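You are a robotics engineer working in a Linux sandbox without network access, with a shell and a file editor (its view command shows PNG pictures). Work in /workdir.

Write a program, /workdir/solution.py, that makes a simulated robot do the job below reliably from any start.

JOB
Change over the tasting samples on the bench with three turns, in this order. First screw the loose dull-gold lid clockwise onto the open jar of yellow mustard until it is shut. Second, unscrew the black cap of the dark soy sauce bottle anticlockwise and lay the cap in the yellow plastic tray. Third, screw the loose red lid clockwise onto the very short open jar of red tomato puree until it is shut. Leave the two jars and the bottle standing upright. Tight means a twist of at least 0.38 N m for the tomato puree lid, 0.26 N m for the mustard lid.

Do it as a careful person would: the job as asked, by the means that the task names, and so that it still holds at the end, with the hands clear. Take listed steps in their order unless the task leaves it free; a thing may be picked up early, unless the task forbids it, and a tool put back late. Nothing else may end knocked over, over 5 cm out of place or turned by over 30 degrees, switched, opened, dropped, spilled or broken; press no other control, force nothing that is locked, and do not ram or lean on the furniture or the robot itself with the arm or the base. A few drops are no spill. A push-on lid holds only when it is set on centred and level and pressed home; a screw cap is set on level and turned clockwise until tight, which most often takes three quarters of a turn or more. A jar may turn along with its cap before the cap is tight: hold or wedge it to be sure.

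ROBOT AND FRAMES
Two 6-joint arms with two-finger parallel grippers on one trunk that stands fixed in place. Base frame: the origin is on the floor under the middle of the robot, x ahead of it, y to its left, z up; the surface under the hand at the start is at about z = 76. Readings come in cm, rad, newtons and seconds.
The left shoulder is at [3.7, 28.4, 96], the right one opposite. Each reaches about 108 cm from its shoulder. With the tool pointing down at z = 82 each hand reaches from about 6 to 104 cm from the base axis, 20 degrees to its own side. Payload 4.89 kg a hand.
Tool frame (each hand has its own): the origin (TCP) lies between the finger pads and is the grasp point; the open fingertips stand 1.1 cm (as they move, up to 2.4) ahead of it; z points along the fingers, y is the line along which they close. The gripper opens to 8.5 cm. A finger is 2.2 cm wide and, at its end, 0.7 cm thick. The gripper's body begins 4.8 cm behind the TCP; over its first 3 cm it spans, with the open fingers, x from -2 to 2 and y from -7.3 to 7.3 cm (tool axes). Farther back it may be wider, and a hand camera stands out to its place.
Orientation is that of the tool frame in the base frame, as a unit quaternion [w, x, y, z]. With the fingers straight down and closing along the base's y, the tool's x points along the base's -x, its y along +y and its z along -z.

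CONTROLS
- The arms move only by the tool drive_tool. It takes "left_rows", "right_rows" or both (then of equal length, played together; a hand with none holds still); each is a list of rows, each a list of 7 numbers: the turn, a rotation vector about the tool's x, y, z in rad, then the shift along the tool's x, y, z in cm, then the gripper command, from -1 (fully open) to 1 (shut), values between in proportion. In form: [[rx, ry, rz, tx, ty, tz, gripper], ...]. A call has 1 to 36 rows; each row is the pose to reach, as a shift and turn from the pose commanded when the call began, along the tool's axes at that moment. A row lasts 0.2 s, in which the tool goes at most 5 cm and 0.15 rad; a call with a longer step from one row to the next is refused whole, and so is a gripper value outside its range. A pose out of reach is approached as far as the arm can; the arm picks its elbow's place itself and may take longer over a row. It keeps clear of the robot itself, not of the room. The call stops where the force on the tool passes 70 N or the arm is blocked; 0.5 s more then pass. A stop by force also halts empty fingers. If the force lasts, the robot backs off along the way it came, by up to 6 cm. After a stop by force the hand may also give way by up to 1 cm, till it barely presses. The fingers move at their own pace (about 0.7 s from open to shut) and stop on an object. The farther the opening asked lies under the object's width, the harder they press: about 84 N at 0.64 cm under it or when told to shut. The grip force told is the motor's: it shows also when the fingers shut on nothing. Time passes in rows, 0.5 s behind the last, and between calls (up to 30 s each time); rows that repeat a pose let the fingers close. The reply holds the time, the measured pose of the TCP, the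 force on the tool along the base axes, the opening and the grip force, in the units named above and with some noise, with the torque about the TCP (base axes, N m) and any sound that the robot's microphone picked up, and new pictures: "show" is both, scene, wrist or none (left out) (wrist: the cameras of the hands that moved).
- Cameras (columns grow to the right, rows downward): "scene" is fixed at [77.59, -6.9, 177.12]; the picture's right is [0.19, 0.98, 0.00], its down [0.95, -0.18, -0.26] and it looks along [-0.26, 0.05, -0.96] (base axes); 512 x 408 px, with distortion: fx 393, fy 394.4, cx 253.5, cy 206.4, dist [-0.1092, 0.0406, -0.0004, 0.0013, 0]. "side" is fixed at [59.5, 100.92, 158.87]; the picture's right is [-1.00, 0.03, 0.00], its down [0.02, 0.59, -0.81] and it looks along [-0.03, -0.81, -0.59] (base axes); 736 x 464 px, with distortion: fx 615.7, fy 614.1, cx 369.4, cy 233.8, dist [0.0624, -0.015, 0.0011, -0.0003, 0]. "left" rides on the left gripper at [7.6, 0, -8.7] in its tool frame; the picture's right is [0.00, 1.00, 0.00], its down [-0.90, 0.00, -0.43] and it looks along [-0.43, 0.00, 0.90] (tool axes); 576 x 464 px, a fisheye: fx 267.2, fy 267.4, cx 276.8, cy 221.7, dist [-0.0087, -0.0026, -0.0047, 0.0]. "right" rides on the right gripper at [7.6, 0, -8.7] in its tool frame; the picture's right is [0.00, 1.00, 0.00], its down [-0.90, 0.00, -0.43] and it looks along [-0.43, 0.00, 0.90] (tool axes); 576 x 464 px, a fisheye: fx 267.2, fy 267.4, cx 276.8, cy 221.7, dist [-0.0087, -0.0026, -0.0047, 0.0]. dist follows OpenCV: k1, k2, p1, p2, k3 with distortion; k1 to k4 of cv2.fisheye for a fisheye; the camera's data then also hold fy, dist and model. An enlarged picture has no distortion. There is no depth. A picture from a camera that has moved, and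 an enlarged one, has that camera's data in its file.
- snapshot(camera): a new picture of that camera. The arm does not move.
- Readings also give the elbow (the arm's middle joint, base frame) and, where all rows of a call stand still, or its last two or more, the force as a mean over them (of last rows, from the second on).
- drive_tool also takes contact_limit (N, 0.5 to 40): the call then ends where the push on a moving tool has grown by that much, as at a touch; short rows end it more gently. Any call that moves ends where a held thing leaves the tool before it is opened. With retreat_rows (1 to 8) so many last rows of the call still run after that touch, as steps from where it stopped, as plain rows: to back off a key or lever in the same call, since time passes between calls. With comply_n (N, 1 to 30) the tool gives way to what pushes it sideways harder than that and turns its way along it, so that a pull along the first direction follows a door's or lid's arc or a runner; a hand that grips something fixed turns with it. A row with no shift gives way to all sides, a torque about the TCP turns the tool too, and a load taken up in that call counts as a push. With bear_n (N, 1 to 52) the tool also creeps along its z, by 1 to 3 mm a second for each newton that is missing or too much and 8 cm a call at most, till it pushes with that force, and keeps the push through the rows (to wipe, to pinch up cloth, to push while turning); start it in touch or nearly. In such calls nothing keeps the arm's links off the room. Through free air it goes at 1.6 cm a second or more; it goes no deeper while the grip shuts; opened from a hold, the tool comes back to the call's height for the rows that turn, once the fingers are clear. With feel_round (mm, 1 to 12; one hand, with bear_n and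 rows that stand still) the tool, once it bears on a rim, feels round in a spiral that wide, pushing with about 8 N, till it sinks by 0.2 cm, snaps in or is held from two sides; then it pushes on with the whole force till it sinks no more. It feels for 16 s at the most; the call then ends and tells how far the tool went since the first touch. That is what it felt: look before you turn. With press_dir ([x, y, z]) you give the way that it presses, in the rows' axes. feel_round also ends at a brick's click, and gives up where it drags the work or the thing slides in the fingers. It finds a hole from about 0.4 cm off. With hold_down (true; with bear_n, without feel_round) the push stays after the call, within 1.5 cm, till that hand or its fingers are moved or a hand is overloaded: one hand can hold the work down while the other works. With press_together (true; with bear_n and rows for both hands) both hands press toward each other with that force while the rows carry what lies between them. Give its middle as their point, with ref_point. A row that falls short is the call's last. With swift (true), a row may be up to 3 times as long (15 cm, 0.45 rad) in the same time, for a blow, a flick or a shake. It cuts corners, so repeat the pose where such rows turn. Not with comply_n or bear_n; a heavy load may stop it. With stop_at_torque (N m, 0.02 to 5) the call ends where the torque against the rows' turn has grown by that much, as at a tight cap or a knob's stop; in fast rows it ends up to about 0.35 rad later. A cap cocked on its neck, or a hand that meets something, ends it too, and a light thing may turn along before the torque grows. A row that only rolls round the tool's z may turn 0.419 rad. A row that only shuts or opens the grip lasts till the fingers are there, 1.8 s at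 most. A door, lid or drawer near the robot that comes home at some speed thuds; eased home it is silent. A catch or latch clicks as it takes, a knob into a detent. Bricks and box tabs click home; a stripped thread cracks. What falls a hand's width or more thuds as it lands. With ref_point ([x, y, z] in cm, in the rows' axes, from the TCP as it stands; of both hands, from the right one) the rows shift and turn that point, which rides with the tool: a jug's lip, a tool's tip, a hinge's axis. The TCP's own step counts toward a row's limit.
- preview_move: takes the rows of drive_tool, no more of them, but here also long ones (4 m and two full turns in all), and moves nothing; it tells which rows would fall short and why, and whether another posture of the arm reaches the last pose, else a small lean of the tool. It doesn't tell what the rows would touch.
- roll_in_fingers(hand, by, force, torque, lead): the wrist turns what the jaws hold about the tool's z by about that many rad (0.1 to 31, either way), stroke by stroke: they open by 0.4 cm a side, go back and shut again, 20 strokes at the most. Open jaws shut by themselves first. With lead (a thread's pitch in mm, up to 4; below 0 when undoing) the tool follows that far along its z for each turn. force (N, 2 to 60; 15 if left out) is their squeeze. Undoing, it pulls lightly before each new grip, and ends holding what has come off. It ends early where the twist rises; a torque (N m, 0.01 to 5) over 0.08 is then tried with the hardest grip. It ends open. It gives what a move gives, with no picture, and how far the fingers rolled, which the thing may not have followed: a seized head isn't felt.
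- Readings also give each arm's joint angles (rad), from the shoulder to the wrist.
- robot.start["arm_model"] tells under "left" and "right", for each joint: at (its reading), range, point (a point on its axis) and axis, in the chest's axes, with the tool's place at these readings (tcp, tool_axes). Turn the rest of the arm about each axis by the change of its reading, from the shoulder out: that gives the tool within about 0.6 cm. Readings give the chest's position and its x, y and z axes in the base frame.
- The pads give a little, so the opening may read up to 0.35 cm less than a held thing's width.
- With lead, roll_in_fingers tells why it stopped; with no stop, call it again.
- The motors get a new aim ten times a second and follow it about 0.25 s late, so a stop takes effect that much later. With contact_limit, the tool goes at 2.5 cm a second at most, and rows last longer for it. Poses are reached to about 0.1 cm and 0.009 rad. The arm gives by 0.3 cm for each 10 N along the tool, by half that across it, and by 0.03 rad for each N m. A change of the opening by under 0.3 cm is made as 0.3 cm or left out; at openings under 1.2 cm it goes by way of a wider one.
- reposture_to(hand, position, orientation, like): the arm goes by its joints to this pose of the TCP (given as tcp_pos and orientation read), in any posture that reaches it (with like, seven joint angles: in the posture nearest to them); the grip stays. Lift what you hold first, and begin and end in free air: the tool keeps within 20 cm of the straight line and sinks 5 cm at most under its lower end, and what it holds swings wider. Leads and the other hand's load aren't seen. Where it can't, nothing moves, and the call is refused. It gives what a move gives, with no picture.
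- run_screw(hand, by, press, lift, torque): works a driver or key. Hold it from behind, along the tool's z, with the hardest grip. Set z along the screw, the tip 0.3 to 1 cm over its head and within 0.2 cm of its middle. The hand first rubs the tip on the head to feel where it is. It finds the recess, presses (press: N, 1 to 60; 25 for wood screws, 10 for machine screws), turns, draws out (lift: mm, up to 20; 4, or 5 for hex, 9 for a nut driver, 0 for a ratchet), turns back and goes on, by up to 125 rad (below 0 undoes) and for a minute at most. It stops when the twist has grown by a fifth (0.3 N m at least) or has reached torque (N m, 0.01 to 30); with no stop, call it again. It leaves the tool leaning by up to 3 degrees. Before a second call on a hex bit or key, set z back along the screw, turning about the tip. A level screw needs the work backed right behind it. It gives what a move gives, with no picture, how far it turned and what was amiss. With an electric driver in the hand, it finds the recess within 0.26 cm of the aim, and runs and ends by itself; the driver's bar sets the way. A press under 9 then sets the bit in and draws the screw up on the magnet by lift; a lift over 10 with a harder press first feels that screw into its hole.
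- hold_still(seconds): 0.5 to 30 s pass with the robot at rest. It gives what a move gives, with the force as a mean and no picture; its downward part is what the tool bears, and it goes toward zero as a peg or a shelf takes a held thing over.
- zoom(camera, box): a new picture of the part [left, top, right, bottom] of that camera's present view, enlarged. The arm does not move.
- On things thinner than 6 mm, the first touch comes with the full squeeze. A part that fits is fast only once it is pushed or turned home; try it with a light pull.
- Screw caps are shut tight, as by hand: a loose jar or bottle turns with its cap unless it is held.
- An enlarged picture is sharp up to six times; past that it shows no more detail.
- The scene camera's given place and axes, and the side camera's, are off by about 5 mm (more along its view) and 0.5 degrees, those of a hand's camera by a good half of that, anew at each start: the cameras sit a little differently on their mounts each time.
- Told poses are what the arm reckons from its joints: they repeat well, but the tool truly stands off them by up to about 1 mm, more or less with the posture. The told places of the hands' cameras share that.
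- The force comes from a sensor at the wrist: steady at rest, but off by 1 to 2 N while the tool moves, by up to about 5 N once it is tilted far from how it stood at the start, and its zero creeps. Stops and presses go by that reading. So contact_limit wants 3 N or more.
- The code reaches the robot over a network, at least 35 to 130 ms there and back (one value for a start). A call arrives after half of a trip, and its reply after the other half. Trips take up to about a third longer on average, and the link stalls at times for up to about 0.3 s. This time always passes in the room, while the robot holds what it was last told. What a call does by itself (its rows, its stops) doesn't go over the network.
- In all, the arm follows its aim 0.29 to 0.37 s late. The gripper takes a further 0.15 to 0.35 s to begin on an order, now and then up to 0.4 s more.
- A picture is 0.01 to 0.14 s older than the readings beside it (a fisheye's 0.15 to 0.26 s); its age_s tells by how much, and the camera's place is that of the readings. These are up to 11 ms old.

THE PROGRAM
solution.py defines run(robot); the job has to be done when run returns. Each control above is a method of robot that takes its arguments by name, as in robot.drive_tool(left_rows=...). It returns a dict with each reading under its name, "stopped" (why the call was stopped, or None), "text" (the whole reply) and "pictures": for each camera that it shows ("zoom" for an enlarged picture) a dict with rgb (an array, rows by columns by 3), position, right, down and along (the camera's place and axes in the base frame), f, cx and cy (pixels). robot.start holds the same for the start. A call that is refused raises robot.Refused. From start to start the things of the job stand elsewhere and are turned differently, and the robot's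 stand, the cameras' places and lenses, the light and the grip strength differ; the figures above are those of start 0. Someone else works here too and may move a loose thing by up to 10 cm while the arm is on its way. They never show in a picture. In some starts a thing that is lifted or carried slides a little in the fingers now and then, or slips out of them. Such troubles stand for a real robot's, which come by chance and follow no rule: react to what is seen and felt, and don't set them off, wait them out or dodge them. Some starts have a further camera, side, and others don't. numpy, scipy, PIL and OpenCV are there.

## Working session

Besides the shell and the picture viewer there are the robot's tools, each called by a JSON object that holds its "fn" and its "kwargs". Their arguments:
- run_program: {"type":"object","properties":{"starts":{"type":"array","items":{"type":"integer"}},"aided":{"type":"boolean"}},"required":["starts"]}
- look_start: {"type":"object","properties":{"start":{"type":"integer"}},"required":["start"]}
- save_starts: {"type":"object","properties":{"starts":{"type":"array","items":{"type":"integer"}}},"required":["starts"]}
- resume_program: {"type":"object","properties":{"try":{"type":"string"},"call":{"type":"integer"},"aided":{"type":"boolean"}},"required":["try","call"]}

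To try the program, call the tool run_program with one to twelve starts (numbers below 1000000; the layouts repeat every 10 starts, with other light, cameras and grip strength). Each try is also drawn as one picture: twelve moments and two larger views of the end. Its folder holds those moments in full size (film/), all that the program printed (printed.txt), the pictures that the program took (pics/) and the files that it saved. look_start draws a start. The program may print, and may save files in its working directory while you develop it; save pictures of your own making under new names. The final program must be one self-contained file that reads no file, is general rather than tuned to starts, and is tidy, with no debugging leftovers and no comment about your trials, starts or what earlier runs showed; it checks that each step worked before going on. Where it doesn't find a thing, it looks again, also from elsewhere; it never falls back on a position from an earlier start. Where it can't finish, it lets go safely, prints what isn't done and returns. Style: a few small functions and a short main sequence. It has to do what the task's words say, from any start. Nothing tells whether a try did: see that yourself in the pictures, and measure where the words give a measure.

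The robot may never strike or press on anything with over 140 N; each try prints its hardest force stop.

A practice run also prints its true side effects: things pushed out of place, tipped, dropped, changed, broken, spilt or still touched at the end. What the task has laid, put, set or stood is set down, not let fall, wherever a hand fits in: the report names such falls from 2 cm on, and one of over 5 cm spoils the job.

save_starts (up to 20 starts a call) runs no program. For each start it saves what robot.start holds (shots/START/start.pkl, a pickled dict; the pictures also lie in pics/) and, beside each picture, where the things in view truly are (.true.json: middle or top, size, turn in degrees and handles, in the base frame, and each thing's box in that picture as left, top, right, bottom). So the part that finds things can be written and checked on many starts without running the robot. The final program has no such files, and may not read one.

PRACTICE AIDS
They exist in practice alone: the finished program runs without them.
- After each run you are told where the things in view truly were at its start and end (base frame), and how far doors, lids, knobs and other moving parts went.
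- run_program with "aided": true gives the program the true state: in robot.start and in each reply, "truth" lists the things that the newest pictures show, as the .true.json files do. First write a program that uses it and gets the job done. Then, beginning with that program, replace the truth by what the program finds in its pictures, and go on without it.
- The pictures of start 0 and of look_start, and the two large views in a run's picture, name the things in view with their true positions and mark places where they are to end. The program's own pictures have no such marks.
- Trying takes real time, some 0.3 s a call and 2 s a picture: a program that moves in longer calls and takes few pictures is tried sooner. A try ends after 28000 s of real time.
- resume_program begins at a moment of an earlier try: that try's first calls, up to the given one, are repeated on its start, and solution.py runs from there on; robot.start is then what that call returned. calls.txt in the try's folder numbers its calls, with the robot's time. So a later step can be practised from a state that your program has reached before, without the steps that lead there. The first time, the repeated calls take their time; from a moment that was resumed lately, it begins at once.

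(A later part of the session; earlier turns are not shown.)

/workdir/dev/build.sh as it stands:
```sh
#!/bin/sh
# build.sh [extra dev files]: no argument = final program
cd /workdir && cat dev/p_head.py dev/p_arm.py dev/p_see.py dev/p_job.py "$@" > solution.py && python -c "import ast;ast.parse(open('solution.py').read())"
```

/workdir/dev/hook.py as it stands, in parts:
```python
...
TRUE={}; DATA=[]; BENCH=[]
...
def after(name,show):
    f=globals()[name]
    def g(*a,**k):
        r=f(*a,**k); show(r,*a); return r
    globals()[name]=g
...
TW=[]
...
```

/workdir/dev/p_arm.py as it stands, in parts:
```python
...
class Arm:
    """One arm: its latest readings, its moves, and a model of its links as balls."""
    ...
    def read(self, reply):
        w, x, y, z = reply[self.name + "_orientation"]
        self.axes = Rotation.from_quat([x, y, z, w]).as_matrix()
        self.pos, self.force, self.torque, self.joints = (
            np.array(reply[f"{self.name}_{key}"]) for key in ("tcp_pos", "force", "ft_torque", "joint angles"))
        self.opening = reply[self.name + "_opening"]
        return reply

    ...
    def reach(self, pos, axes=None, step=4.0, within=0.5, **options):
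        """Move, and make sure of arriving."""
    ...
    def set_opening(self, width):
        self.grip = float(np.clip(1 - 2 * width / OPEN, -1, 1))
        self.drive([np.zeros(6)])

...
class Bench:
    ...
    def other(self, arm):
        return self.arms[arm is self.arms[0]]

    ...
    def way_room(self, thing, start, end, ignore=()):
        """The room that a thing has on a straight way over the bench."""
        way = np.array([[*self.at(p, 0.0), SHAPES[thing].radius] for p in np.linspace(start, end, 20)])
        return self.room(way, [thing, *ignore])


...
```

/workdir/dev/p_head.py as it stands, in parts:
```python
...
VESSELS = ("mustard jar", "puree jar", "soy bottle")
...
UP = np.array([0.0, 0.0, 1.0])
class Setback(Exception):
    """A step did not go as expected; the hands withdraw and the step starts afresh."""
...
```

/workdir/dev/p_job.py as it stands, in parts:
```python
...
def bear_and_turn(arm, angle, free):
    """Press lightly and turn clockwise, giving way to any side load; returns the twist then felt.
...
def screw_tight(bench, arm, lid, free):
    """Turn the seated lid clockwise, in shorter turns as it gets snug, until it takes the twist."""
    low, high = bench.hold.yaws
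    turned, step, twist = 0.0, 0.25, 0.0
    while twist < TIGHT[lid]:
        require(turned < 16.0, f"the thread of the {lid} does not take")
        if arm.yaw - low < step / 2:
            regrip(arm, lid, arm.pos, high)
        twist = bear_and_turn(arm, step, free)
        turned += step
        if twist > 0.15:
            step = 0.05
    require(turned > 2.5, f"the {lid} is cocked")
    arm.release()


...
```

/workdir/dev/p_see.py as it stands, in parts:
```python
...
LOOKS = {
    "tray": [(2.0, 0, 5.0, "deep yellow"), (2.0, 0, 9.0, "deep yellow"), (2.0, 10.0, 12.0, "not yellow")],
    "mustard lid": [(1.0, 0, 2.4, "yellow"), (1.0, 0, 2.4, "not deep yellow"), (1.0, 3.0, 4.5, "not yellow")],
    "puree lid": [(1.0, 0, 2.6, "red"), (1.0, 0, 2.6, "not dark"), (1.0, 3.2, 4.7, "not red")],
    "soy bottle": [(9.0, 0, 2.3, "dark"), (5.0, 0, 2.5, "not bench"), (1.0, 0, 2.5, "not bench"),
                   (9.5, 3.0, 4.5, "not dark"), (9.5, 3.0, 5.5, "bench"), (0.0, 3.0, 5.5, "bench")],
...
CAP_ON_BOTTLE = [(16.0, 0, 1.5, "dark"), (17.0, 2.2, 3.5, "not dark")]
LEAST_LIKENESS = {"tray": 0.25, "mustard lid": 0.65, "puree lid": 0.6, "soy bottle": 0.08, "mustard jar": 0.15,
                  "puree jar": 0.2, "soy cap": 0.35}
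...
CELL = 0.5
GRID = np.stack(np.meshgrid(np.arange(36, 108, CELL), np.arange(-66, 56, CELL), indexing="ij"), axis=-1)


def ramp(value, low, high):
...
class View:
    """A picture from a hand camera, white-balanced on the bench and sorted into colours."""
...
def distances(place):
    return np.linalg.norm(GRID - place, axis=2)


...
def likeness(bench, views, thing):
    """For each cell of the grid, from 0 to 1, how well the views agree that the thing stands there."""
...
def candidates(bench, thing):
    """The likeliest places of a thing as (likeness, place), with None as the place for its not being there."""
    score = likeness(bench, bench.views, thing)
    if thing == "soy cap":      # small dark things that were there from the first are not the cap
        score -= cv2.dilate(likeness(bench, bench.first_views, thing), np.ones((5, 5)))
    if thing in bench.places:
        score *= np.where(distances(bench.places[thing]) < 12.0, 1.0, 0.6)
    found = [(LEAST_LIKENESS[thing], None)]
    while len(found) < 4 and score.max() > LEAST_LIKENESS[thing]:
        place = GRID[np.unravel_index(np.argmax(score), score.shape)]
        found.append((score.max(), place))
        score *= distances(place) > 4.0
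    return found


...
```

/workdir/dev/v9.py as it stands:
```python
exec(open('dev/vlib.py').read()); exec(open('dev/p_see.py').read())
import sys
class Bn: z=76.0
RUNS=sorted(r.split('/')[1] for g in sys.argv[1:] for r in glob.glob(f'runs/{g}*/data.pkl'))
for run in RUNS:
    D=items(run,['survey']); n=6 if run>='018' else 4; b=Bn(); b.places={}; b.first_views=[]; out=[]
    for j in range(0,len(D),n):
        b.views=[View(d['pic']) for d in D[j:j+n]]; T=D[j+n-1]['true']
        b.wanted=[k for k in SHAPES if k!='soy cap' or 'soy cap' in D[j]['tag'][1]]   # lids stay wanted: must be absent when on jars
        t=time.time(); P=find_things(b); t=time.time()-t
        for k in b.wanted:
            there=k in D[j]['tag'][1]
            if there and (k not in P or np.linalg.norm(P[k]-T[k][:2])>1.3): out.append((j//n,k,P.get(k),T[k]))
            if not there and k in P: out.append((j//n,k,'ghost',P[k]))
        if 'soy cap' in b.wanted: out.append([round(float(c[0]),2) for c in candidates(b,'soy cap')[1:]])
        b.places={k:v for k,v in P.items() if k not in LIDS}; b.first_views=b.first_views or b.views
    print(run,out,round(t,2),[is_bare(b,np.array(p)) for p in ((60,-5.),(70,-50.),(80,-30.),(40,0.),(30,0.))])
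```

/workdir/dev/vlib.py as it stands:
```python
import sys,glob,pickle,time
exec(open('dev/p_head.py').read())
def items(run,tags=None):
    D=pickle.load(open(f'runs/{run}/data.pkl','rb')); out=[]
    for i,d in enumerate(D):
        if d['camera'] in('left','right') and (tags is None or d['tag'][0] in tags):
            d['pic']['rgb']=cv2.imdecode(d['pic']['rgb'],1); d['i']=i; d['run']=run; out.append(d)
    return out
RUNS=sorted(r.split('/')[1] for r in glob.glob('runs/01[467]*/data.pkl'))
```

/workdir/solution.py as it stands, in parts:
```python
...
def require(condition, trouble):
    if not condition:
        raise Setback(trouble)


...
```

```bash
cd /workdir && cat > dev/v4.py <<'EOF'
exec(open('dev/vlib.py').read()); exec(open('dev/p_see.py').read())
class Bn: z=76.0; wanted=['soy cap']
b=Bn(); k='soy bottle'
cues=LOOKS[k]+CAP_ON_BOTTLE+[(12.0,0,1.5,'dark'),(7.0,0,2.3,'dark'),(13.5,0,1.2,'not bench'),(3.0,0,2.3,'red'),(5.0,0,2.3,'red'),(7.0,0,2.3,'red'),(0.0,3,5.5,'not dark')]
print(cues)
full=list(LOOKS[k])
for run in ['018_start50','018_start51','018_start57','018_start58','018_start59','019_start60','019_start62','019_start63']:
    D=items(run,['survey'])[:6]; views=[View(d['pic']) for d in D]; T=D[-1]['true'][k][:2]
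    M=[]
    for c in cues:
        LOOKS[k]=[c]; M.append(likeness(b,views,k))
    M=np.array(M); S=M[:8].prod(0); d=distances(T)
    for m in (d<1.5,d>4):
        i=np.unravel_index(np.argmax(S*m),S.shape); print(run[-7:],GRID[i],'%.2f'%S[i],M[:,i[0],i[1]].round(2))
D=items('019_start60',['survey'])[:6]
cv2.imwrite('dev/a.png',np.vstack([np.hstack([d['pic']['rgb'][...,::-1] for d in D[i:i+3]]) for i in (0,3)]))
EOF
python dev/v4.py
```

```text
[(9.0, 0, 2.3, 'dark'), (5.0, 0, 2.5, 'not bench'), (1.0, 0, 2.5, 'not bench'), (9.5, 3.0, 4.5, 'not dark'), (9.5, 3.0, 5.5, 'bench'), (0.0, 3.0, 5.5, 'bench'), (16.0, 0, 1.5, 'dark'), (17.0, 2.2, 3.5, 'not dark'), (12.0, 0, 1.5, 'dark'), (7.0, 0, 2.3, 'dark'), (13.5, 0, 1.2, 'not bench'), (3.0, 0, 2.3, 'red'), (5.0, 0, 2.3, 'red'), (7.0, 0, 2.3, 'red'), (0.0, 3, 5.5, 'not dark')]
start50 [49. -5.] 0.14 [0.81 0.74 0.75 0.77 0.74 0.74 0.91 0.83 0.76 0.74 0.89 0.16 0.11 0.03
 0.8 ]
start50 [98.5 35. ] 0.03 [0.88 1.   0.48 0.53 0.52 0.7  0.8  0.53 0.   1.   0.75 0.   0.   0.
 0.68]
start51 [61.5 14. ] 0.24 [0.99 0.91 0.89 0.77 0.65 0.78 0.97 0.8  0.7  0.85 0.84 0.31 0.26 0.09
 0.81]
start51 [100.  35.] 0.04 [0.86 1.   0.52 0.53 0.53 0.72 0.81 0.54 0.   1.   0.73 0.   0.   0.
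 0.7 ]
start57 [57.5  4.5] 0.19 [0.98 0.92 0.94 0.73 0.67 0.59 0.99 0.8  0.63 0.93 0.84 0.43 0.3  0.09
 0.69]
start57 [ 93.  -14.5] 0.03 [0.83 0.86 0.71 0.57 0.54 0.56 0.64 0.51 0.38 0.5  0.35 0.   0.   0.
 0.89]
start58 [ 61. -13.] 0.20 [0.93 0.87 0.77 0.73 0.75 0.75 0.97 0.81 0.71 0.95 0.95 0.26 0.15 0.02
 0.8 ]
start58 [94. -9.] 0.03 [0.64 0.77 0.75 0.66 0.62 0.67 0.47 0.6  0.17 0.55 0.2  0.   0.   0.
 0.91]
start59 [71.  14.5] 0.14 [0.97 0.76 0.76 0.72 0.61 0.82 1.   0.72 0.44 0.85 0.92 0.34 0.24 0.05
 0.87]
start59 [103.  30.] 0.06 [0.95 1.   0.73 0.51 0.52 0.69 0.85 0.53 0.   1.   0.66 0.   0.03 0.03
 0.68]
start60 [48.5 -5. ] 0.14 [0.88 0.76 0.74 0.78 0.73 0.71 0.88 0.81 0.76 0.79 0.83 0.16 0.11 0.03
 0.79]
start60 [99.  34.5] 0.04 [0.87 1.   0.65 0.5  0.53 0.67 0.86 0.51 0.   1.   0.8  0.   0.   0.
 0.66]
start62 [69.5 -6. ] 0.24 [0.98 0.79 0.77 0.8  0.78 0.82 0.98 0.78 0.44 0.86 0.85 0.3  0.22 0.06
 0.85]
start62 [103.5  35. ] 0.05 [0.88 1.   0.81 0.51 0.52 0.67 0.83 0.52 0.   1.   0.89 0.   0.   0.02
 0.66]
start63 [55.  1.] 0.19 [0.92 0.84 0.76 0.77 0.78 0.72 0.91 0.81 0.62 0.91 0.81 0.2  0.15 0.05
 0.8 ]
start63 [103.  35.] 0.05 [0.93 1.   0.66 0.5  0.5  0.71 0.8  0.57 0.   1.   0.69 0.   0.   0.
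 0.7 ]
```

View /workdir/dev/a.png

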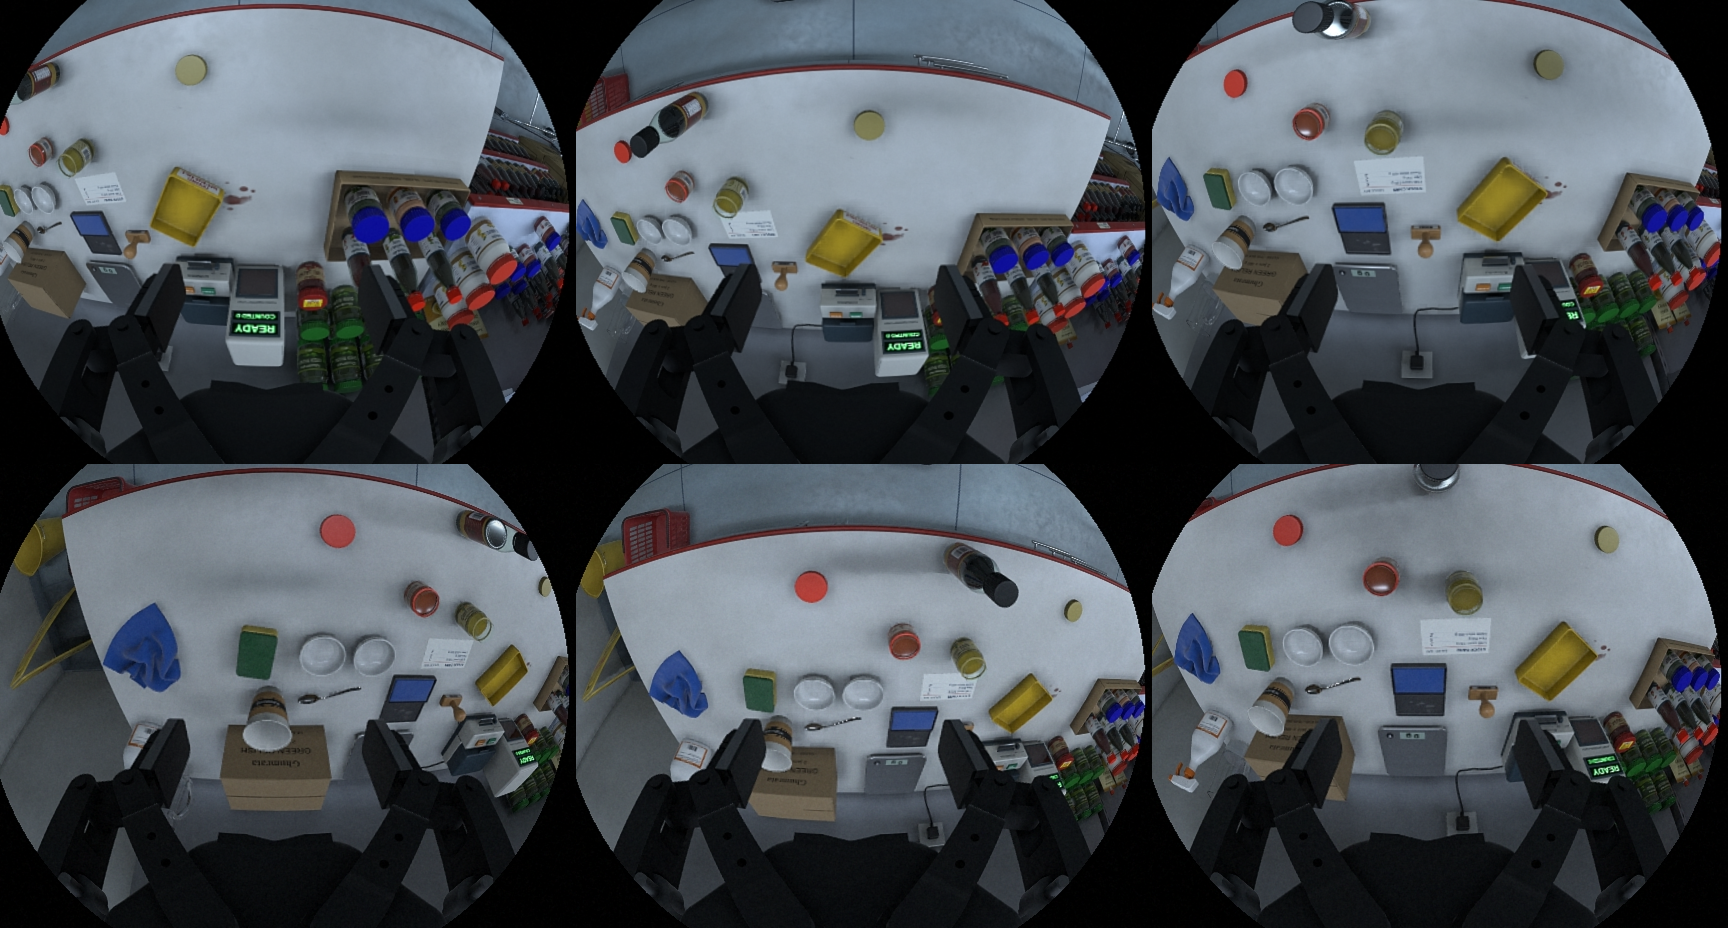

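```bash
cd /workdir && python - <<'EOF'
s=open('dev/p_see.py').read()
s=s.replace('"soy bottle": 0.08','"soy bottle": 0.06')
s=s.replace('''    score = likeness(bench, bench.views, thing)
''','''    score = likeness(bench, bench.views, thing) * WITHIN_REACH
''')
s=s.replace('''indexing="ij"), axis=-1)
''','''indexing="ij"), axis=-1)
WITHIN_REACH = np.clip((114.0 - np.linalg.norm(GRID, axis=2)) / 12.0, 0, 1)
''')
open('dev/p_see.py','w').write(s)
EOF
cat > dev/faults.py <<'EOF'

# ---- dev faults (emulated troubles, to exercise the recovery paths)
ONCE=set()
def once(k):
    if k in ONCE: return False
    ONCE.add(k); print(' <<%s>>'%k,end=''); return True
def _f1(r,b):
    if once('stale lid'): b.places['mustard lid']=b.places['mustard lid']+np.array([3.0,3.0])
after('survey',_f1)
def _f2(r,b,a,k,w):
    if k=='mustard lid' and once('stale jar'): b.places['mustard jar']=b.places['mustard jar']+np.array([0.0,1.9]); b.doubt=1
_scr=screw_tight
def screw_tight(b,arm,lid,free):
    if lid=='mustard lid' and once('cocked'):
        for _ in range(4): bear_and_turn(arm,0.25,free)
        TW.clear(); raise Setback('test cocked')
    _scr(b,arm,lid,free)
_lay=lay_at
def lay_at(b,arm,spot):
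    if arm.load=='soy cap' and np.allclose(spot,b.places['tray']) and once('stale tray'):
        spot=spot+np.array([-14.0,0.0])
        for dy in (0,6,-6,12,-12):
            if b.way_room('soy cap',spot+[0,dy],spot+[0,dy])>3: spot=spot+[0,dy]; break
    _lay(b,arm,spot)
_th=take_hold
def take_hold(b,h,v):
    if v=='puree jar' and once('lid drop'):
        a=b.other(h.arm); a.reach(a.pos-3*UP,step=1.0); a.set_opening(7); a.set_opening(0)
    _th(b,h,v)
EOF
dev/build.sh dev/hook.py dev/faults.py; python dev/v9.py 018 019 | cut -c1-150
```

```text
018_start50 [] 0.34 [True, True, False, False, False]
018_start51 [] 0.33 [True, True, False, False, False]
018_start57 [] 0.33 [False, True, False, True, False]
018_start58 [] 0.34 [False, True, True, True, False]
018_start59 [] 0.33 [True, True, False, False, False]
019_start60 [[0.89], [0.89]] 0.37 [True, True, False, False, False]
019_start61 [[0.89], [0.89]] 0.39 [True, True, False, False, False]
019_start62 [[0.8], [0.81]] 0.37 [True, True, False, False, False]
019_start63 [(2, 'soy cap', array([88.5, 22. ]), array([55. ,  1.1, 96.5])), [0.84], [0.84]] 0.37 [False, True, False, False, False]
```

{"fn": "run_program", "kwargs": {"starts": [64,65], "aided": true}}

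```text
start 64: the program ran to its end; ended at 930 s after 546 calls; force stops 0; side effects: none; picture: runs/020_start64/film.png
truly, at the start (base frame, cm): mustard jar middle [61.3, 32.0, 80.1], turned -25.0 degrees; soy sauce bottle middle [69.2, 0.4, 84.4], turned 38.0 degrees; tester tray top [82.7, 13.7, 76.4], turned 157.0 degrees; tomato puree jar middle [55.0, -19.5, 78.7], turned 85.0 degrees; soy sauce cap middle [69.2, 0.4, 91.8], turned 38.0 degrees; tomato puree lid middle [60.0, -34.0, 76.6], turned -90.0 degrees; mustard lid middle [60.0, 20.0, 76.6], turned -90.0 degrees; tasting dish middle [82.0, -25.0, 77.5], turned -90.0 degrees; mint dip lid middle [83.7, 49.2, 85.8], turned -58.0 degrees; stock card middle [82.0, -6.0, 76.0], turned -87.0 degrees
truly, at the end (base frame, cm): mustard jar middle [61.3, 31.9, 80.1], turned -25.0 degrees; soy sauce bottle middle [69.2, 0.4, 84.4], turned 38.0 degrees; tester tray top [82.7, 13.7, 76.4], turned 157.0 degrees; tomato puree jar middle [55.2, -19.5, 78.7], turned 84.0 degrees; mustard lid middle [61.3, 31.9, 84.0], turned 20.0 degrees
truly, parts that move: clear key slides from 0 (shut) to 3 (open) mm: -0 at the start, -0 to -0 on the way, -0 at the end; print key slides from 0 (shut) to 3 (open) mm: -0 at the start, -0 to -0 on the way, -0 at the end; power switch slides from 0 (shut) to 10 (open) mm: 10 at the start, 10 to 10 on the way, 10 at the end; second drawer slides from 0 (shut) to 645 (open) mm: 0 at the start, 0 to 0 on the way, 0 at the end; top drawer slides from 0 (shut) to 645 (open) mm: 0 at the start, 0 to 0 on the way, 0 at the end; label printer hood turns from 0 (shut) to 100 (open) degrees: -0 at the start, -0 to -0 on the way, -0 at the end; right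 stock cupboard door turns from 0 (shut) to 108 (open) degrees: 0 at the start, 0 to 0 on the way, 0 at the end; left stock cupboard door turns from 0 (shut) to 108 (open) degrees: 0 at the start, 0 to 0 on the way, 0 at the end

survey [0.6, 0.5, 0.0, 0.0, 0.4, 0.8]; <<stale lid>>Setback: the mustard lid has been moved

survey [0.5, 0.5, 0.0, 0.0, 0.4, 0.8]; pin mustard jar [-0.07, -0.11]; pin mustard lid [0.0, -0.02]; top 0.63; <<cocked>>Setback: test cocked

survey [0.2, 'mustard lid UNSEEN', 0.0, 0.0, 0.4, 0.8]; pin mustard jar [0.05, 0.04]; top 0.56; top 0.65; screw 4.65 0.45;
survey [0.2, 0.0, 0.0, 0.4, 0.8]; pin soy bottle [-0.02, -0.04]; top 0.06; <<stale tray>>
survey [0.2, 0.0, 0.0, 0.4, 0.4, 0.5]; pin soy cap [-0.0, 0.01];
survey [0.2, 0.0, 0.0, 0.4, 0.4, 0.5]; pin puree jar [0.07, 0.02]; pin puree lid [0.07, -0.01]; <<lid drop>>Setback: the puree lid slipped out

survey [0.2, 0.1, 0.2, 0.4, 0.4, 0.5]; pin puree jar [0.06, -0.02]; pin puree lid [-0.0, 0.02]; top 0.64; screw 4.55 0.59;
survey [0.2, 0.6, 0.4, 0.4, 0.5];

start 65: the program ran to its end; ended at 963 s after 568 calls; force stops 0; side effects: none; picture: runs/020_start65/film.png
truly, at the start (base frame, cm): mustard jar middle [71.7, 11.5, 80.1], turned -41.0 degrees; soy sauce bottle middle [62.3, 4.1, 84.4], turned 65.0 degrees; tester tray top [72.8, 32.8, 76.4], turned -80.0 degrees; tomato puree jar middle [54.2, -14.7, 78.7], turned -29.0 degrees; soy sauce cap middle [62.3, 4.1, 91.8], turned 65.0 degrees; mustard lid middle [55.0, 25.0, 76.6], turned -90.0 degrees; tomato puree lid middle [55.0, -29.0, 76.6], turned -90.0 degrees; tray for opened packs middle [72.8, 32.8, 77.7], turned -80.0 degrees; tasting dish middle [77.0, -20.0, 77.5], turned -90.0 degrees
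truly, at the end (base frame, cm): mustard jar middle [72.3, 14.9, 80.1], turned -41.0 degrees; soy sauce bottle middle [62.3, 4.2, 84.4], turned 65.0 degrees; tester tray top [72.8, 32.8, 76.4], turned -80.0 degrees; tomato puree jar middle [54.1, -14.6, 78.7], turned -28.0 degrees
truly, parts that move: clear key slides from 0 (shut) to 3 (open) mm: -0 at the start, -0 to -0 on the way, -0 at the end; print key slides from 0 (shut) to 3 (open) mm: -0 at the start, -0 to -0 on the way, -0 at the end; power switch slides from 0 (shut) to 10 (open) mm: 10 at the start, 10 to 10 on the way, 10 at the end; label printer hood turns from 0 (shut) to 100 (open) degrees: -0 at the start, -0 to -0 on the way, -0 at the end; check scale tare button slides from 0 (shut) to 2 (open) mm: -0 at the start, -0 to -0 on the way, -0 at the end; relish carton front flap turns from 0 (shut) to 150 (open) degrees: -0 at the start, -0 to -0 on the way, -0 at the end; left stock cupboard door turns from 0 (shut) to 108 (open) degrees: 0 at the start, 0 to 0 on the way, 0 at the end

survey [0.2, 0.0, 0.3, 0.0, 0.3, 0.4]; <<stale lid>> pin mustard jar [-0.06, 0.0];Setback: the mustard lid has been moved

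survey [0.5, 0.0, 0.3, 0.0, 0.3, 0.4]; pin mustard jar [-0.05, -0.02]; shift mustard jar [72. 15.]; pin mustard jar [-0.0, -0.03]; pin mustard lid [0.01, 0.01]; top 0.68; <<cocked>>Setback: test cocked

survey [0.2, 'mustard lid UNSEEN', 0.3, 0.0, 0.3, 0.8]; pin mustard jar [0.04, 0.02]; top 0.61; top 0.67; screw 4.60 0.43;
survey [0.2, 0.3, 0.0, 0.3, 0.4]; pin soy bottle [-0.09, 0.02]; top 0.12; <<stale tray>>
survey [0.2, 0.3, 0.0, 0.4, 0.4, 0.7]; pin soy cap [-0.05, -0.02];
survey [0.2, 0.3, 0.0, 0.4, 0.4, 0.7]; pin puree jar [-0.02, 0.02]; pin puree lid [-0.05, -0.01]; <<lid drop>>Setback: the puree lid slipped out

survey [0.2, 0.2, 0.2, 0.4, 0.4, 0.7]; pin puree jar [-0.05, -0.02]; pin puree lid [-0.07, 0.04]; top 0.67; screw 4.60 0.60;
survey [0.2, 0.4, 0.4, 0.4, 0.7];
```

```bash
cd /workdir && cat > dev/faults2.py <<'EOF'

# ---- dev faults: let the load fall in mid travel, once for each thing
ONCE=set()
_drive=Arm.drive
def drive(self,rows,**o):
    rows=list(rows)
    if self.load and self.load not in VESSELS and self.load not in ONCE and len(rows)>=4 and not o and np.linalg.norm((self.axes@rows[-1][3:6])[:2])>8:
        ONCE.add(self.load); print(' <<drop %s from %.0f>>'%(self.load,self.pos[2]-76),end='')
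        R=[[*map(float,r),1.0 if i<1 else -0.8] for i,r in enumerate(rows)]
        self.read(self.robot.drive_tool(**{self.name+'_rows':R})); self.set_opening(0)
        raise Setback('test drop')
    return _drive(self,rows,**o)
Arm.drive=drive
def _f(r,b): print({k:(np.round(TRUE[k],1).tolist(),TRUE[k+'_t']) for k in ONCE if k in b.wanted},end='')
after('survey',_f)
ROUNDS=10
EOF
dev/build.sh dev/hook.py dev/faults2.py
```

```text
(no output)
```

{"fn": "run_program", "kwargs": {"starts": [66,67,70,73], "aided": true}}

```text
start 66: the program ran to its end; ended at 1143 s after 642 calls; force stops 0; side effects: soy/cap tipped; paste s/cap on the floor; paste s/cap was dropped, not set down; soy/cap was dropped, not set down; picture: runs/021_start66/film.png
truly, at the start (base frame, cm): mustard jar middle [52.9, -2.8, 80.1], turned 132.0 degrees; soy sauce bottle middle [64.8, 2.9, 84.4], turned 71.0 degrees; tester tray top [72.4, 27.1, 76.4], turned 75.0 degrees; tomato puree jar middle [64.4, -35.4, 78.7], turned 91.0 degrees; soy sauce cap middle [64.8, 2.9, 91.8], turned 71.0 degrees; mustard lid middle [55.0, 25.0, 76.6], turned -90.0 degrees; tomato puree lid middle [55.0, -29.0, 76.6], turned -90.0 degrees; tray for opened packs middle [72.4, 27.1, 77.7], turned 75.0 degrees
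truly, at the end (base frame, cm): mustard jar middle [53.0, -2.8, 80.1], turned 132.0 degrees; soy sauce bottle middle [69.1, 2.5, 84.4], turned 70.0 degrees; tester tray top [72.4, 27.1, 76.4], turned 75.0 degrees; tomato puree jar middle [67.4, -19.8, 78.7], turned 90.0 degrees
truly, parts that move: power switch slides from 0 (shut) to 10 (open) mm: 10 at the start, 10 to 10 on the way, 10 at the end; print key slides from 0 (shut) to 3 (open) mm: -0 at the start, -0 to -0 on the way, -0 at the end; clear key slides from 0 (shut) to 3 (open) mm: -0 at the start, -0 to -0 on the way, -0 at the end; left stock cupboard door turns from 0 (shut) to 108 (open) degrees: 0 at the start, 0 to 0 on the way, 0 at the end; label printer hood turns from 0 (shut) to 100 (open) degrees: -0 at the start, -0 to -0 on the way, -0 at the end; check scale tare button slides from 0 (shut) to 2 (open) mm: -0 at the start, -0 to -0 on the way, -0 at the end; relish carton front flap turns from 0 (shut) to 150 (open) degrees: -0 at the start, -0 to -0 on the way, -0 at the end; relish carton left flap turns from 0 (shut) to 150 (open) degrees: -0 at the start, -0 to -0 on the way, -0 at the end

survey [0.2, 0.5, 0.1, 0.0, 0.4, 0.1];{} pin mustard jar [-0.04, -0.0]; pin mustard lid [-0.06, 0.01]; <<drop mustard lid from 7>>Setback: test drop

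survey [0.2, 0.2, 0.1, 0.0, 0.4, 0.1];{'mustard lid': ([54.6, 20.2, 76.6], (0, -91.0))} pin mustard jar [-0.04, 0.02]; pin mustard lid [0.03, -0.04]; top 0.69; screw 4.60 0.43;
survey [0.2, 0.1, 0.0, 0.4, 0.1];{} pin soy bottle [-0.02, -0.04]; shift soy bottle [69.  2.]; pin soy bottle [-0.08, -0.02]; top 0.14; <<drop soy cap from 27>>Setback: test drop

survey [0.2, 0.1, 0.0, 0.5, 0.1, 0.4];{'soy cap': ([61.4, 10.9, 77.3], (180, -156.0))} pin soy cap [0.01, -0.06];
survey [0.2, 0.1, 0.0, 0.5, 0.1, 0.5];{'soy cap': ([72.7, 27.0, 77.7], (180, -156.0))} pin puree jar [-0.01, -0.06]; shift puree jar [ 67. -20.]; pin puree jar [0.05, 0.0]; pin puree lid [0.02, -0.05]; <<drop puree lid from 10>>Setback: test drop

survey [0.2, 0.3, 0.4, 0.5, 0.1, 0.5];{'soy cap': ([72.7, 27.0, 77.7], (180, -156.0)), 'puree lid': ([55.0, -21.6, 76.6], (180, 109.0))} pin puree jar [0.05, -0.0]; pin puree lid [-0.01, -0.09]; top 1.19; top 1.18; top 1.18; top 1.14;Setback: the puree lid does not sink onto the neck

survey [0.2, 0.3, 'puree lid UNSEEN', 0.5, 0.1, 0.5];{'soy cap': ([72.7, 27.0, 77.7], (180, -156.0)), 'puree lid': ([55.0, -11.0, 81.4], (180, 109.0))} pin puree jar [0.04, -0.04];Setback: the puree lid is not on the puree jar

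survey [0.2, 0.3, 'puree lid UNSEEN', 0.5, 0.1, 0.5];{'soy cap': ([72.7, 27.0, 77.7], (180, -156.0)), 'puree lid': ([55.0, -11.0, 81.4], (180, 109.0))} pin puree jar [0.1, 0.02];Setback: the puree lid is not on the puree jar

survey [0.2, 0.2, 'puree lid UNSEEN', 0.5, 0.1, 0.5];{'soy cap': ([72.7, 27.0, 77.7], (180, -156.0)), 'puree lid': ([55.0, -11.0, 81.4], (180, 109.0))}Not done: the puree lid is not tight on the puree jar
Not seen at the last look: the puree lid

start 67: the program ran to its end; ended at 707 s after 374 calls; force stops 0; side effects: none; picture: runs/021_start67/film.png
truly, at the start (base frame, cm): mustard jar middle [88.1, 12.0, 80.1], turned 12.0 degrees; soy sauce bottle middle [57.9, 4.4, 84.4], turned -69.0 degrees; tester tray top [89.3, 28.8, 76.4], turned 54.0 degrees; tomato puree jar middle [59.1, -17.5, 78.7], turned -130.0 degrees; soy sauce cap middle [57.9, 4.4, 91.8], turned -69.0 degrees; mustard lid middle [65.0, 20.0, 76.6], turned -90.0 degrees; tomato puree lid middle [65.0, -34.0, 76.6], turned -90.0 degrees
truly, at the end (base frame, cm): mustard jar middle [88.1, 12.0, 80.1], turned 9.0 degrees; soy sauce bottle middle [57.9, 4.4, 84.4], turned -69.0 degrees; tester tray top [89.3, 28.8, 76.4], turned 54.0 degrees; tomato puree jar middle [59.1, -17.5, 78.7], turned -130.0 degrees
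truly, parts that move: print key slides from 0 (shut) to 3 (open) mm: -0 at the start, -0 to -0 on the way, -0 at the end; power switch slides from 0 (shut) to 10 (open) mm: 10 at the start, 10 to 10 on the way, 10 at the end; clear key slides from 0 (shut) to 3 (open) mm: -0 at the start, -0 to -0 on the way, -0 at the end; label printer hood turns from 0 (shut) to 100 (open) degrees: -0 at the start, -0 to -0 on the way, -0 at the end; second drawer slides from 0 (shut) to 645 (open) mm: 0 at the start, 0 to 0 on the way, 0 at the end; left stock cupboard door turns from 0 (shut) to 108 (open) degrees: 0 at the start, 0 to 0 on the way, 0 at the end

survey [0.8, 0.5, 0.1, 0.7, 0.4, 0.4];{} pin mustard jar [-0.03, -0.03]; pin mustard lid [0.01, -0.04]; <<drop mustard lid from 7>>Setback: test drop

survey [0.8, 0.3, 0.1, 0.7, 0.4, 0.4];{'mustard lid': ([70.3, 18.1, 76.6], (180, -48.0))} pin mustard jar [-0.04, 0.0]; pin mustard lid [0.05, 0.01]; top 1.30; top 1.29; top 1.21;Setback: the mustard lid is not on the mustard jar

survey [0.8, 27.9, 0.1, 0.5, 0.4, 0.4];{'mustard lid': ([70.4, 18.2, 81.4], (180, -47.0))}Setback: no way was found to hold the mustard jar

survey [0.8, 28.4, 0.1, 0.5, 0.4, 0.4];{'mustard lid': ([70.4, 18.2, 81.4], (180, -47.0))}Setback: no way was found to hold the mustard jar

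survey [0.8, 27.9, 0.1, 0.5, 0.4, 0.4];{'mustard lid': ([70.4, 18.2, 81.4], (180, -47.0))}Setback: no way was found to hold the mustard jar

survey [0.8, 27.9, 0.1, 0.5, 0.4, 0.4];{'mustard lid': ([70.4, 18.2, 81.4], (180, -47.0))}Setback: no way was found to hold the mustard jar

survey [0.8, 27.9, 0.1, 0.5, 0.4, 0.4];{'mustard lid': ([70.4, 18.2, 81.4], (180, -47.0))}Setback: no way was found to hold the mustard jar

survey [0.8, 27.9, 0.1, 0.7, 0.4, 0.4];{'mustard lid': ([70.4, 18.2, 81.4], (180, -47.0))}Setback: no way was found to hold the mustard jar

survey [0.8, 27.9, 0.1, 0.7, 0.4, 0.4];{'mustard lid': ([70.4, 18.2, 81.4], (180, -47.0))}Not done: the mustard lid is not tight on the mustard jar
Not done: the soy cap is not in the tray
Not done: the puree lid is not tight on the puree jar

start 70: the program ran to its end; ended at 628 s after 381 calls; force stops 0; side effects: none; picture: runs/021_start70/film.png
truly, at the start (base frame, cm): mustard jar middle [66.8, -0.7, 80.1], turned -38.0 degrees; soy sauce bottle middle [49.0, -5.1, 84.4], turned 89.0 degrees; tester tray top [81.4, 20.0, 76.4], turned -123.0 degrees; tomato puree jar middle [64.5, -13.2, 78.7], turned -15.0 degrees; soy sauce cap middle [49.0, -5.1, 91.8], turned 89.0 degrees; mustard lid middle [55.0, 25.0, 76.6], turned -90.0 degrees; tomato puree lid middle [55.0, -29.0, 76.6], turned -90.0 degrees; tasting dish middle [77.0, -30.0, 77.5], turned -90.0 degrees; tasting dish middle [77.0, -20.0, 77.5], turned -90.0 degrees; sponge middle [77.0, -42.0, 77.6]; tray for opened packs middle [81.4, 20.0, 77.7], turned -123.0 degrees
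truly, at the end (base frame, cm): mustard jar middle [66.8, -0.7, 80.1], turned -38.0 degrees; soy sauce bottle middle [49.0, -5.0, 84.4], turned 90.0 degrees; tester tray top [81.4, 20.0, 76.4], turned -123.0 degrees; tomato puree jar middle [64.5, -13.2, 78.7], turned -15.0 degrees; tomato puree lid middle [55.0, -29.0, 76.6], turned -90.0 degrees
truly, parts that move: clear key slides from 0 (shut) to 3 (open) mm: -0 at the start, -0 to -0 on the way, -0 at the end; power switch slides from 0 (shut) to 10 (open) mm: 10 at the start, 10 to 10 on the way, 10 at the end; print key slides from 0 (shut) to 3 (open) mm: -0 at the start, -0 to -0 on the way, -0 at the end; check scale tare button slides from 0 (shut) to 2 (open) mm: -0 at the start, -0 to -0 on the way, -0 at the end; label printer hood turns from 0 (shut) to 100 (open) degrees: -0 at the start, -0 to -0 on the way, -0 at the end; left stock cupboard door turns from 0 (shut) to 108 (open) degrees: 0 at the start, 0 to 0 on the way, 0 at the end

survey [0.4, 0.5, 0.3, 0.0, 0.1, 0.5];{} pin mustard jar [-0.15, -0.08]; pin mustard lid [-0.05, -0.05]; <<drop mustard lid from 7>>Setback: test drop

survey [0.4, 0.3, 0.3, 0.0, 0.1, 0.5];{'mustard lid': ([60.7, 10.7, 76.6], (0, -92.0))} pin mustard jar [-0.11, 0.03]; pin mustard lid [-0.04, -0.05]; top 0.66; screw 4.65 0.42;
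survey [0.4, 0.3, 0.0, 0.1, 0.5];{} pin soy bottle [-0.24, -0.0]; top 0.01; <<drop soy cap from 23>>Setback: test drop

survey [0.4, 0.3, 0.0, 0.0, 0.5, 0.7];{'soy cap': ([54.7, -0.9, 77.3], (0, 0.0))} pin soy cap [-0.07, -0.03];Setback: there is no room to grip the soy cap

survey [0.4, 0.3, 0.0, 0.0, 0.5, 0.7];{'soy cap': ([54.7, -0.9, 77.3], (0, 0.0))} pin soy cap [-0.07, 0.0];Setback: there is no room to grip the soy cap

survey [0.4, 0.3, 0.0, 0.0, 0.5, 0.7];{'soy cap': ([54.7, -0.9, 77.3], (0, 0.0))} pin soy cap [-0.07, 0.0];Setback: there is no room to grip the soy cap

survey [0.4, 0.3, 0.0, 0.0, 0.5, 0.7];{'soy cap': ([54.7, -0.9, 77.3], (0, 0.0))} pin soy cap [-0.07, 0.0];Setback: there is no room to grip the soy cap

survey [0.4, 0.3, 0.0, 0.5, 0.5, 0.7];{'soy cap': ([54.7, -0.9, 77.3], (0, 0.0))} pin soy cap [-0.07, 0.0];Setback: there is no room to grip the soy cap

survey [0.4, 0.3, 0.0, 0.0, 0.5, 0.7];{'soy cap': ([54.7, -0.9, 77.3], (0, 0.0))}Not done: the soy cap is not in the tray
Not done: the puree lid is not tight on the puree jar

start 73: the program ran to its end; ended at 804 s after 461 calls; force stops 0; side effects: soy/cap tipped; picture: runs/021_start73/film.png
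truly, at the start (base frame, cm): mustard jar middle [64.8, 38.7, 80.1], turned 114.0 degrees; soy sauce bottle middle [55.0, 1.4, 84.4], turned 125.0 degrees; tester tray top [89.0, 22.8, 76.4], turned -177.0 degrees; tomato puree jar middle [55.6, -19.9, 78.7], turned -29.0 degrees; soy sauce cap middle [55.0, 1.4, 91.8], turned 125.0 degrees; mustard lid middle [60.0, 25.0, 76.6], turned -90.0 degrees; tomato puree lid middle [60.0, -29.0, 76.6], turned -90.0 degrees; tray for opened packs middle [89.0, 22.8, 77.7], turned -177.0 degrees; tasting dish middle [82.0, -20.0, 77.5], turned -90.0 degrees
truly, at the end (base frame, cm): mustard jar middle [64.8, 38.9, 80.1], turned 114.0 degrees; soy sauce bottle middle [55.0, 1.5, 84.4], turned 125.0 degrees; tester tray top [89.0, 22.8, 76.4], turned -177.0 degrees; tomato puree jar middle [55.5, -20.1, 78.7], turned -31.0 degrees; mustard lid middle [64.8, 38.9, 84.0], turned 6.0 degrees; tomato puree lid middle [55.5, -20.1, 81.2], turned -150.0 degrees
truly, parts that move: power switch slides from 0 (shut) to 10 (open) mm: 10 at the start, 10 to 10 on the way, 10 at the end; print key slides from 0 (shut) to 3 (open) mm: -0 at the start, -0 to -0 on the way, -0 at the end; clear key slides from 0 (shut) to 3 (open) mm: -0 at the start, -0 to -0 on the way, -0 at the end; left stock cupboard door turns from 0 (shut) to 108 (open) degrees: 0 at the start, 0 to 0 on the way, 0 at the end; label printer hood turns from 0 (shut) to 100 (open) degrees: -0 at the start, -0 to -0 on the way, -0 at the end; right stock cupboard door turns from 0 (shut) to 108 (open) degrees: 0 at the start, 0 to 0 on the way, 0 at the end

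survey [0.8, 0.5, 0.6, 0.5, 0.4, 0.6];{} pin mustard jar [-0.08, 0.0]; pin mustard lid [0.04, 0.09]; <<drop mustard lid from 10>>Setback: test drop

survey [0.8, 0.4, 0.6, 0.5, 0.4, 0.6];{'mustard lid': ([60.0, 30.4, 76.6], (0, -90.0))} pin mustard jar [0.05, 0.09]; pin mustard lid [0.08, 0.12]; top 0.69; screw 4.65 0.45;
survey [0.2, 0.6, 0.5, 0.4, 0.3];{} pin soy bottle [-0.04, 0.09]; top 0.11; <<drop soy cap from 23>>Setback: test drop

survey [0.2, 0.6, 0.5, 0.5, 0.6, 0.4];{'soy cap': ([57.8, 13.7, 77.7], (90, 24.0))} pin soy cap [0.01, 0.12];
survey [0.2, 0.6, 0.5, 0.5, 0.3, 33.3];{'soy cap': ([57.8, 13.7, 77.7], (90, 24.0))} pin puree jar [0.1, 0.04]; pin puree lid [0.07, 0.06]; <<drop puree lid from 10>>Setback: test drop

survey [0.2, 0.1, 0.4, 0.5, 0.3, 33.3];{'puree lid': ([60.2, -23.2, 76.6], (0, -94.0)), 'soy cap': ([57.8, 13.7, 77.7], (90, 24.0))} pin puree jar [-0.01, -0.16]; pin puree lid [-0.08, -0.09]; top 0.67; screw 4.65 0.66;
survey [0.2, 0.4, 0.5, 0.3, 33.3];{'soy cap': ([57.8, 13.7, 77.7], (90, 24.0))}
```

```bash
cd /workdir && python - <<'EOF'
s=open('dev/p_job.py').read()
s=s.replace('''    require(turned > 2.5, f"the {lid} is cocked")
''','''    require(turned > 2.5, f"the {lid} is cocked")
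    print(f"The {lid} is shut with {twist:.2f} N m, after a turn of {turned:.1f} rad.")
''')
open('dev/p_job.py','w').write(s)
EOF
dev/build.sh; grep -n "log\|check(\|lid_in_hand" solution.py; wc solution.py; awk 'length>120' solution.py
cat > dev/ends.py <<'EOF'
import sys,glob,cv2,numpy as np
fs=sorted(f for g in sys.argv[1:] for f in glob.glob(f'runs/{g}*/film.png')); ims=[]
for f in fs:
    i=cv2.imread(f)[600:,:640]; i=cv2.resize(i[:,60:580],(520,400)); cv2.putText(i,f.split('/')[1],(3,14),0,0.5,(0,255,255),1); ims.append(i)
while len(ims)%3: ims.append(np.zeros_like(ims[0]))
cv2.imwrite('dev/a.png',np.vstack([np.hstack(ims[k:k+3]) for k in range(0,len(ims),3)]))
EOF
```

```text
422:    image = np.log(view.rgb + 0.05)
  890  5366 41908 solution.py
    return [(work, vessel, lid) for work, vessel, lid in turns if (lid in bench.wanted if lid in LIDS else not cap_laid)]
```

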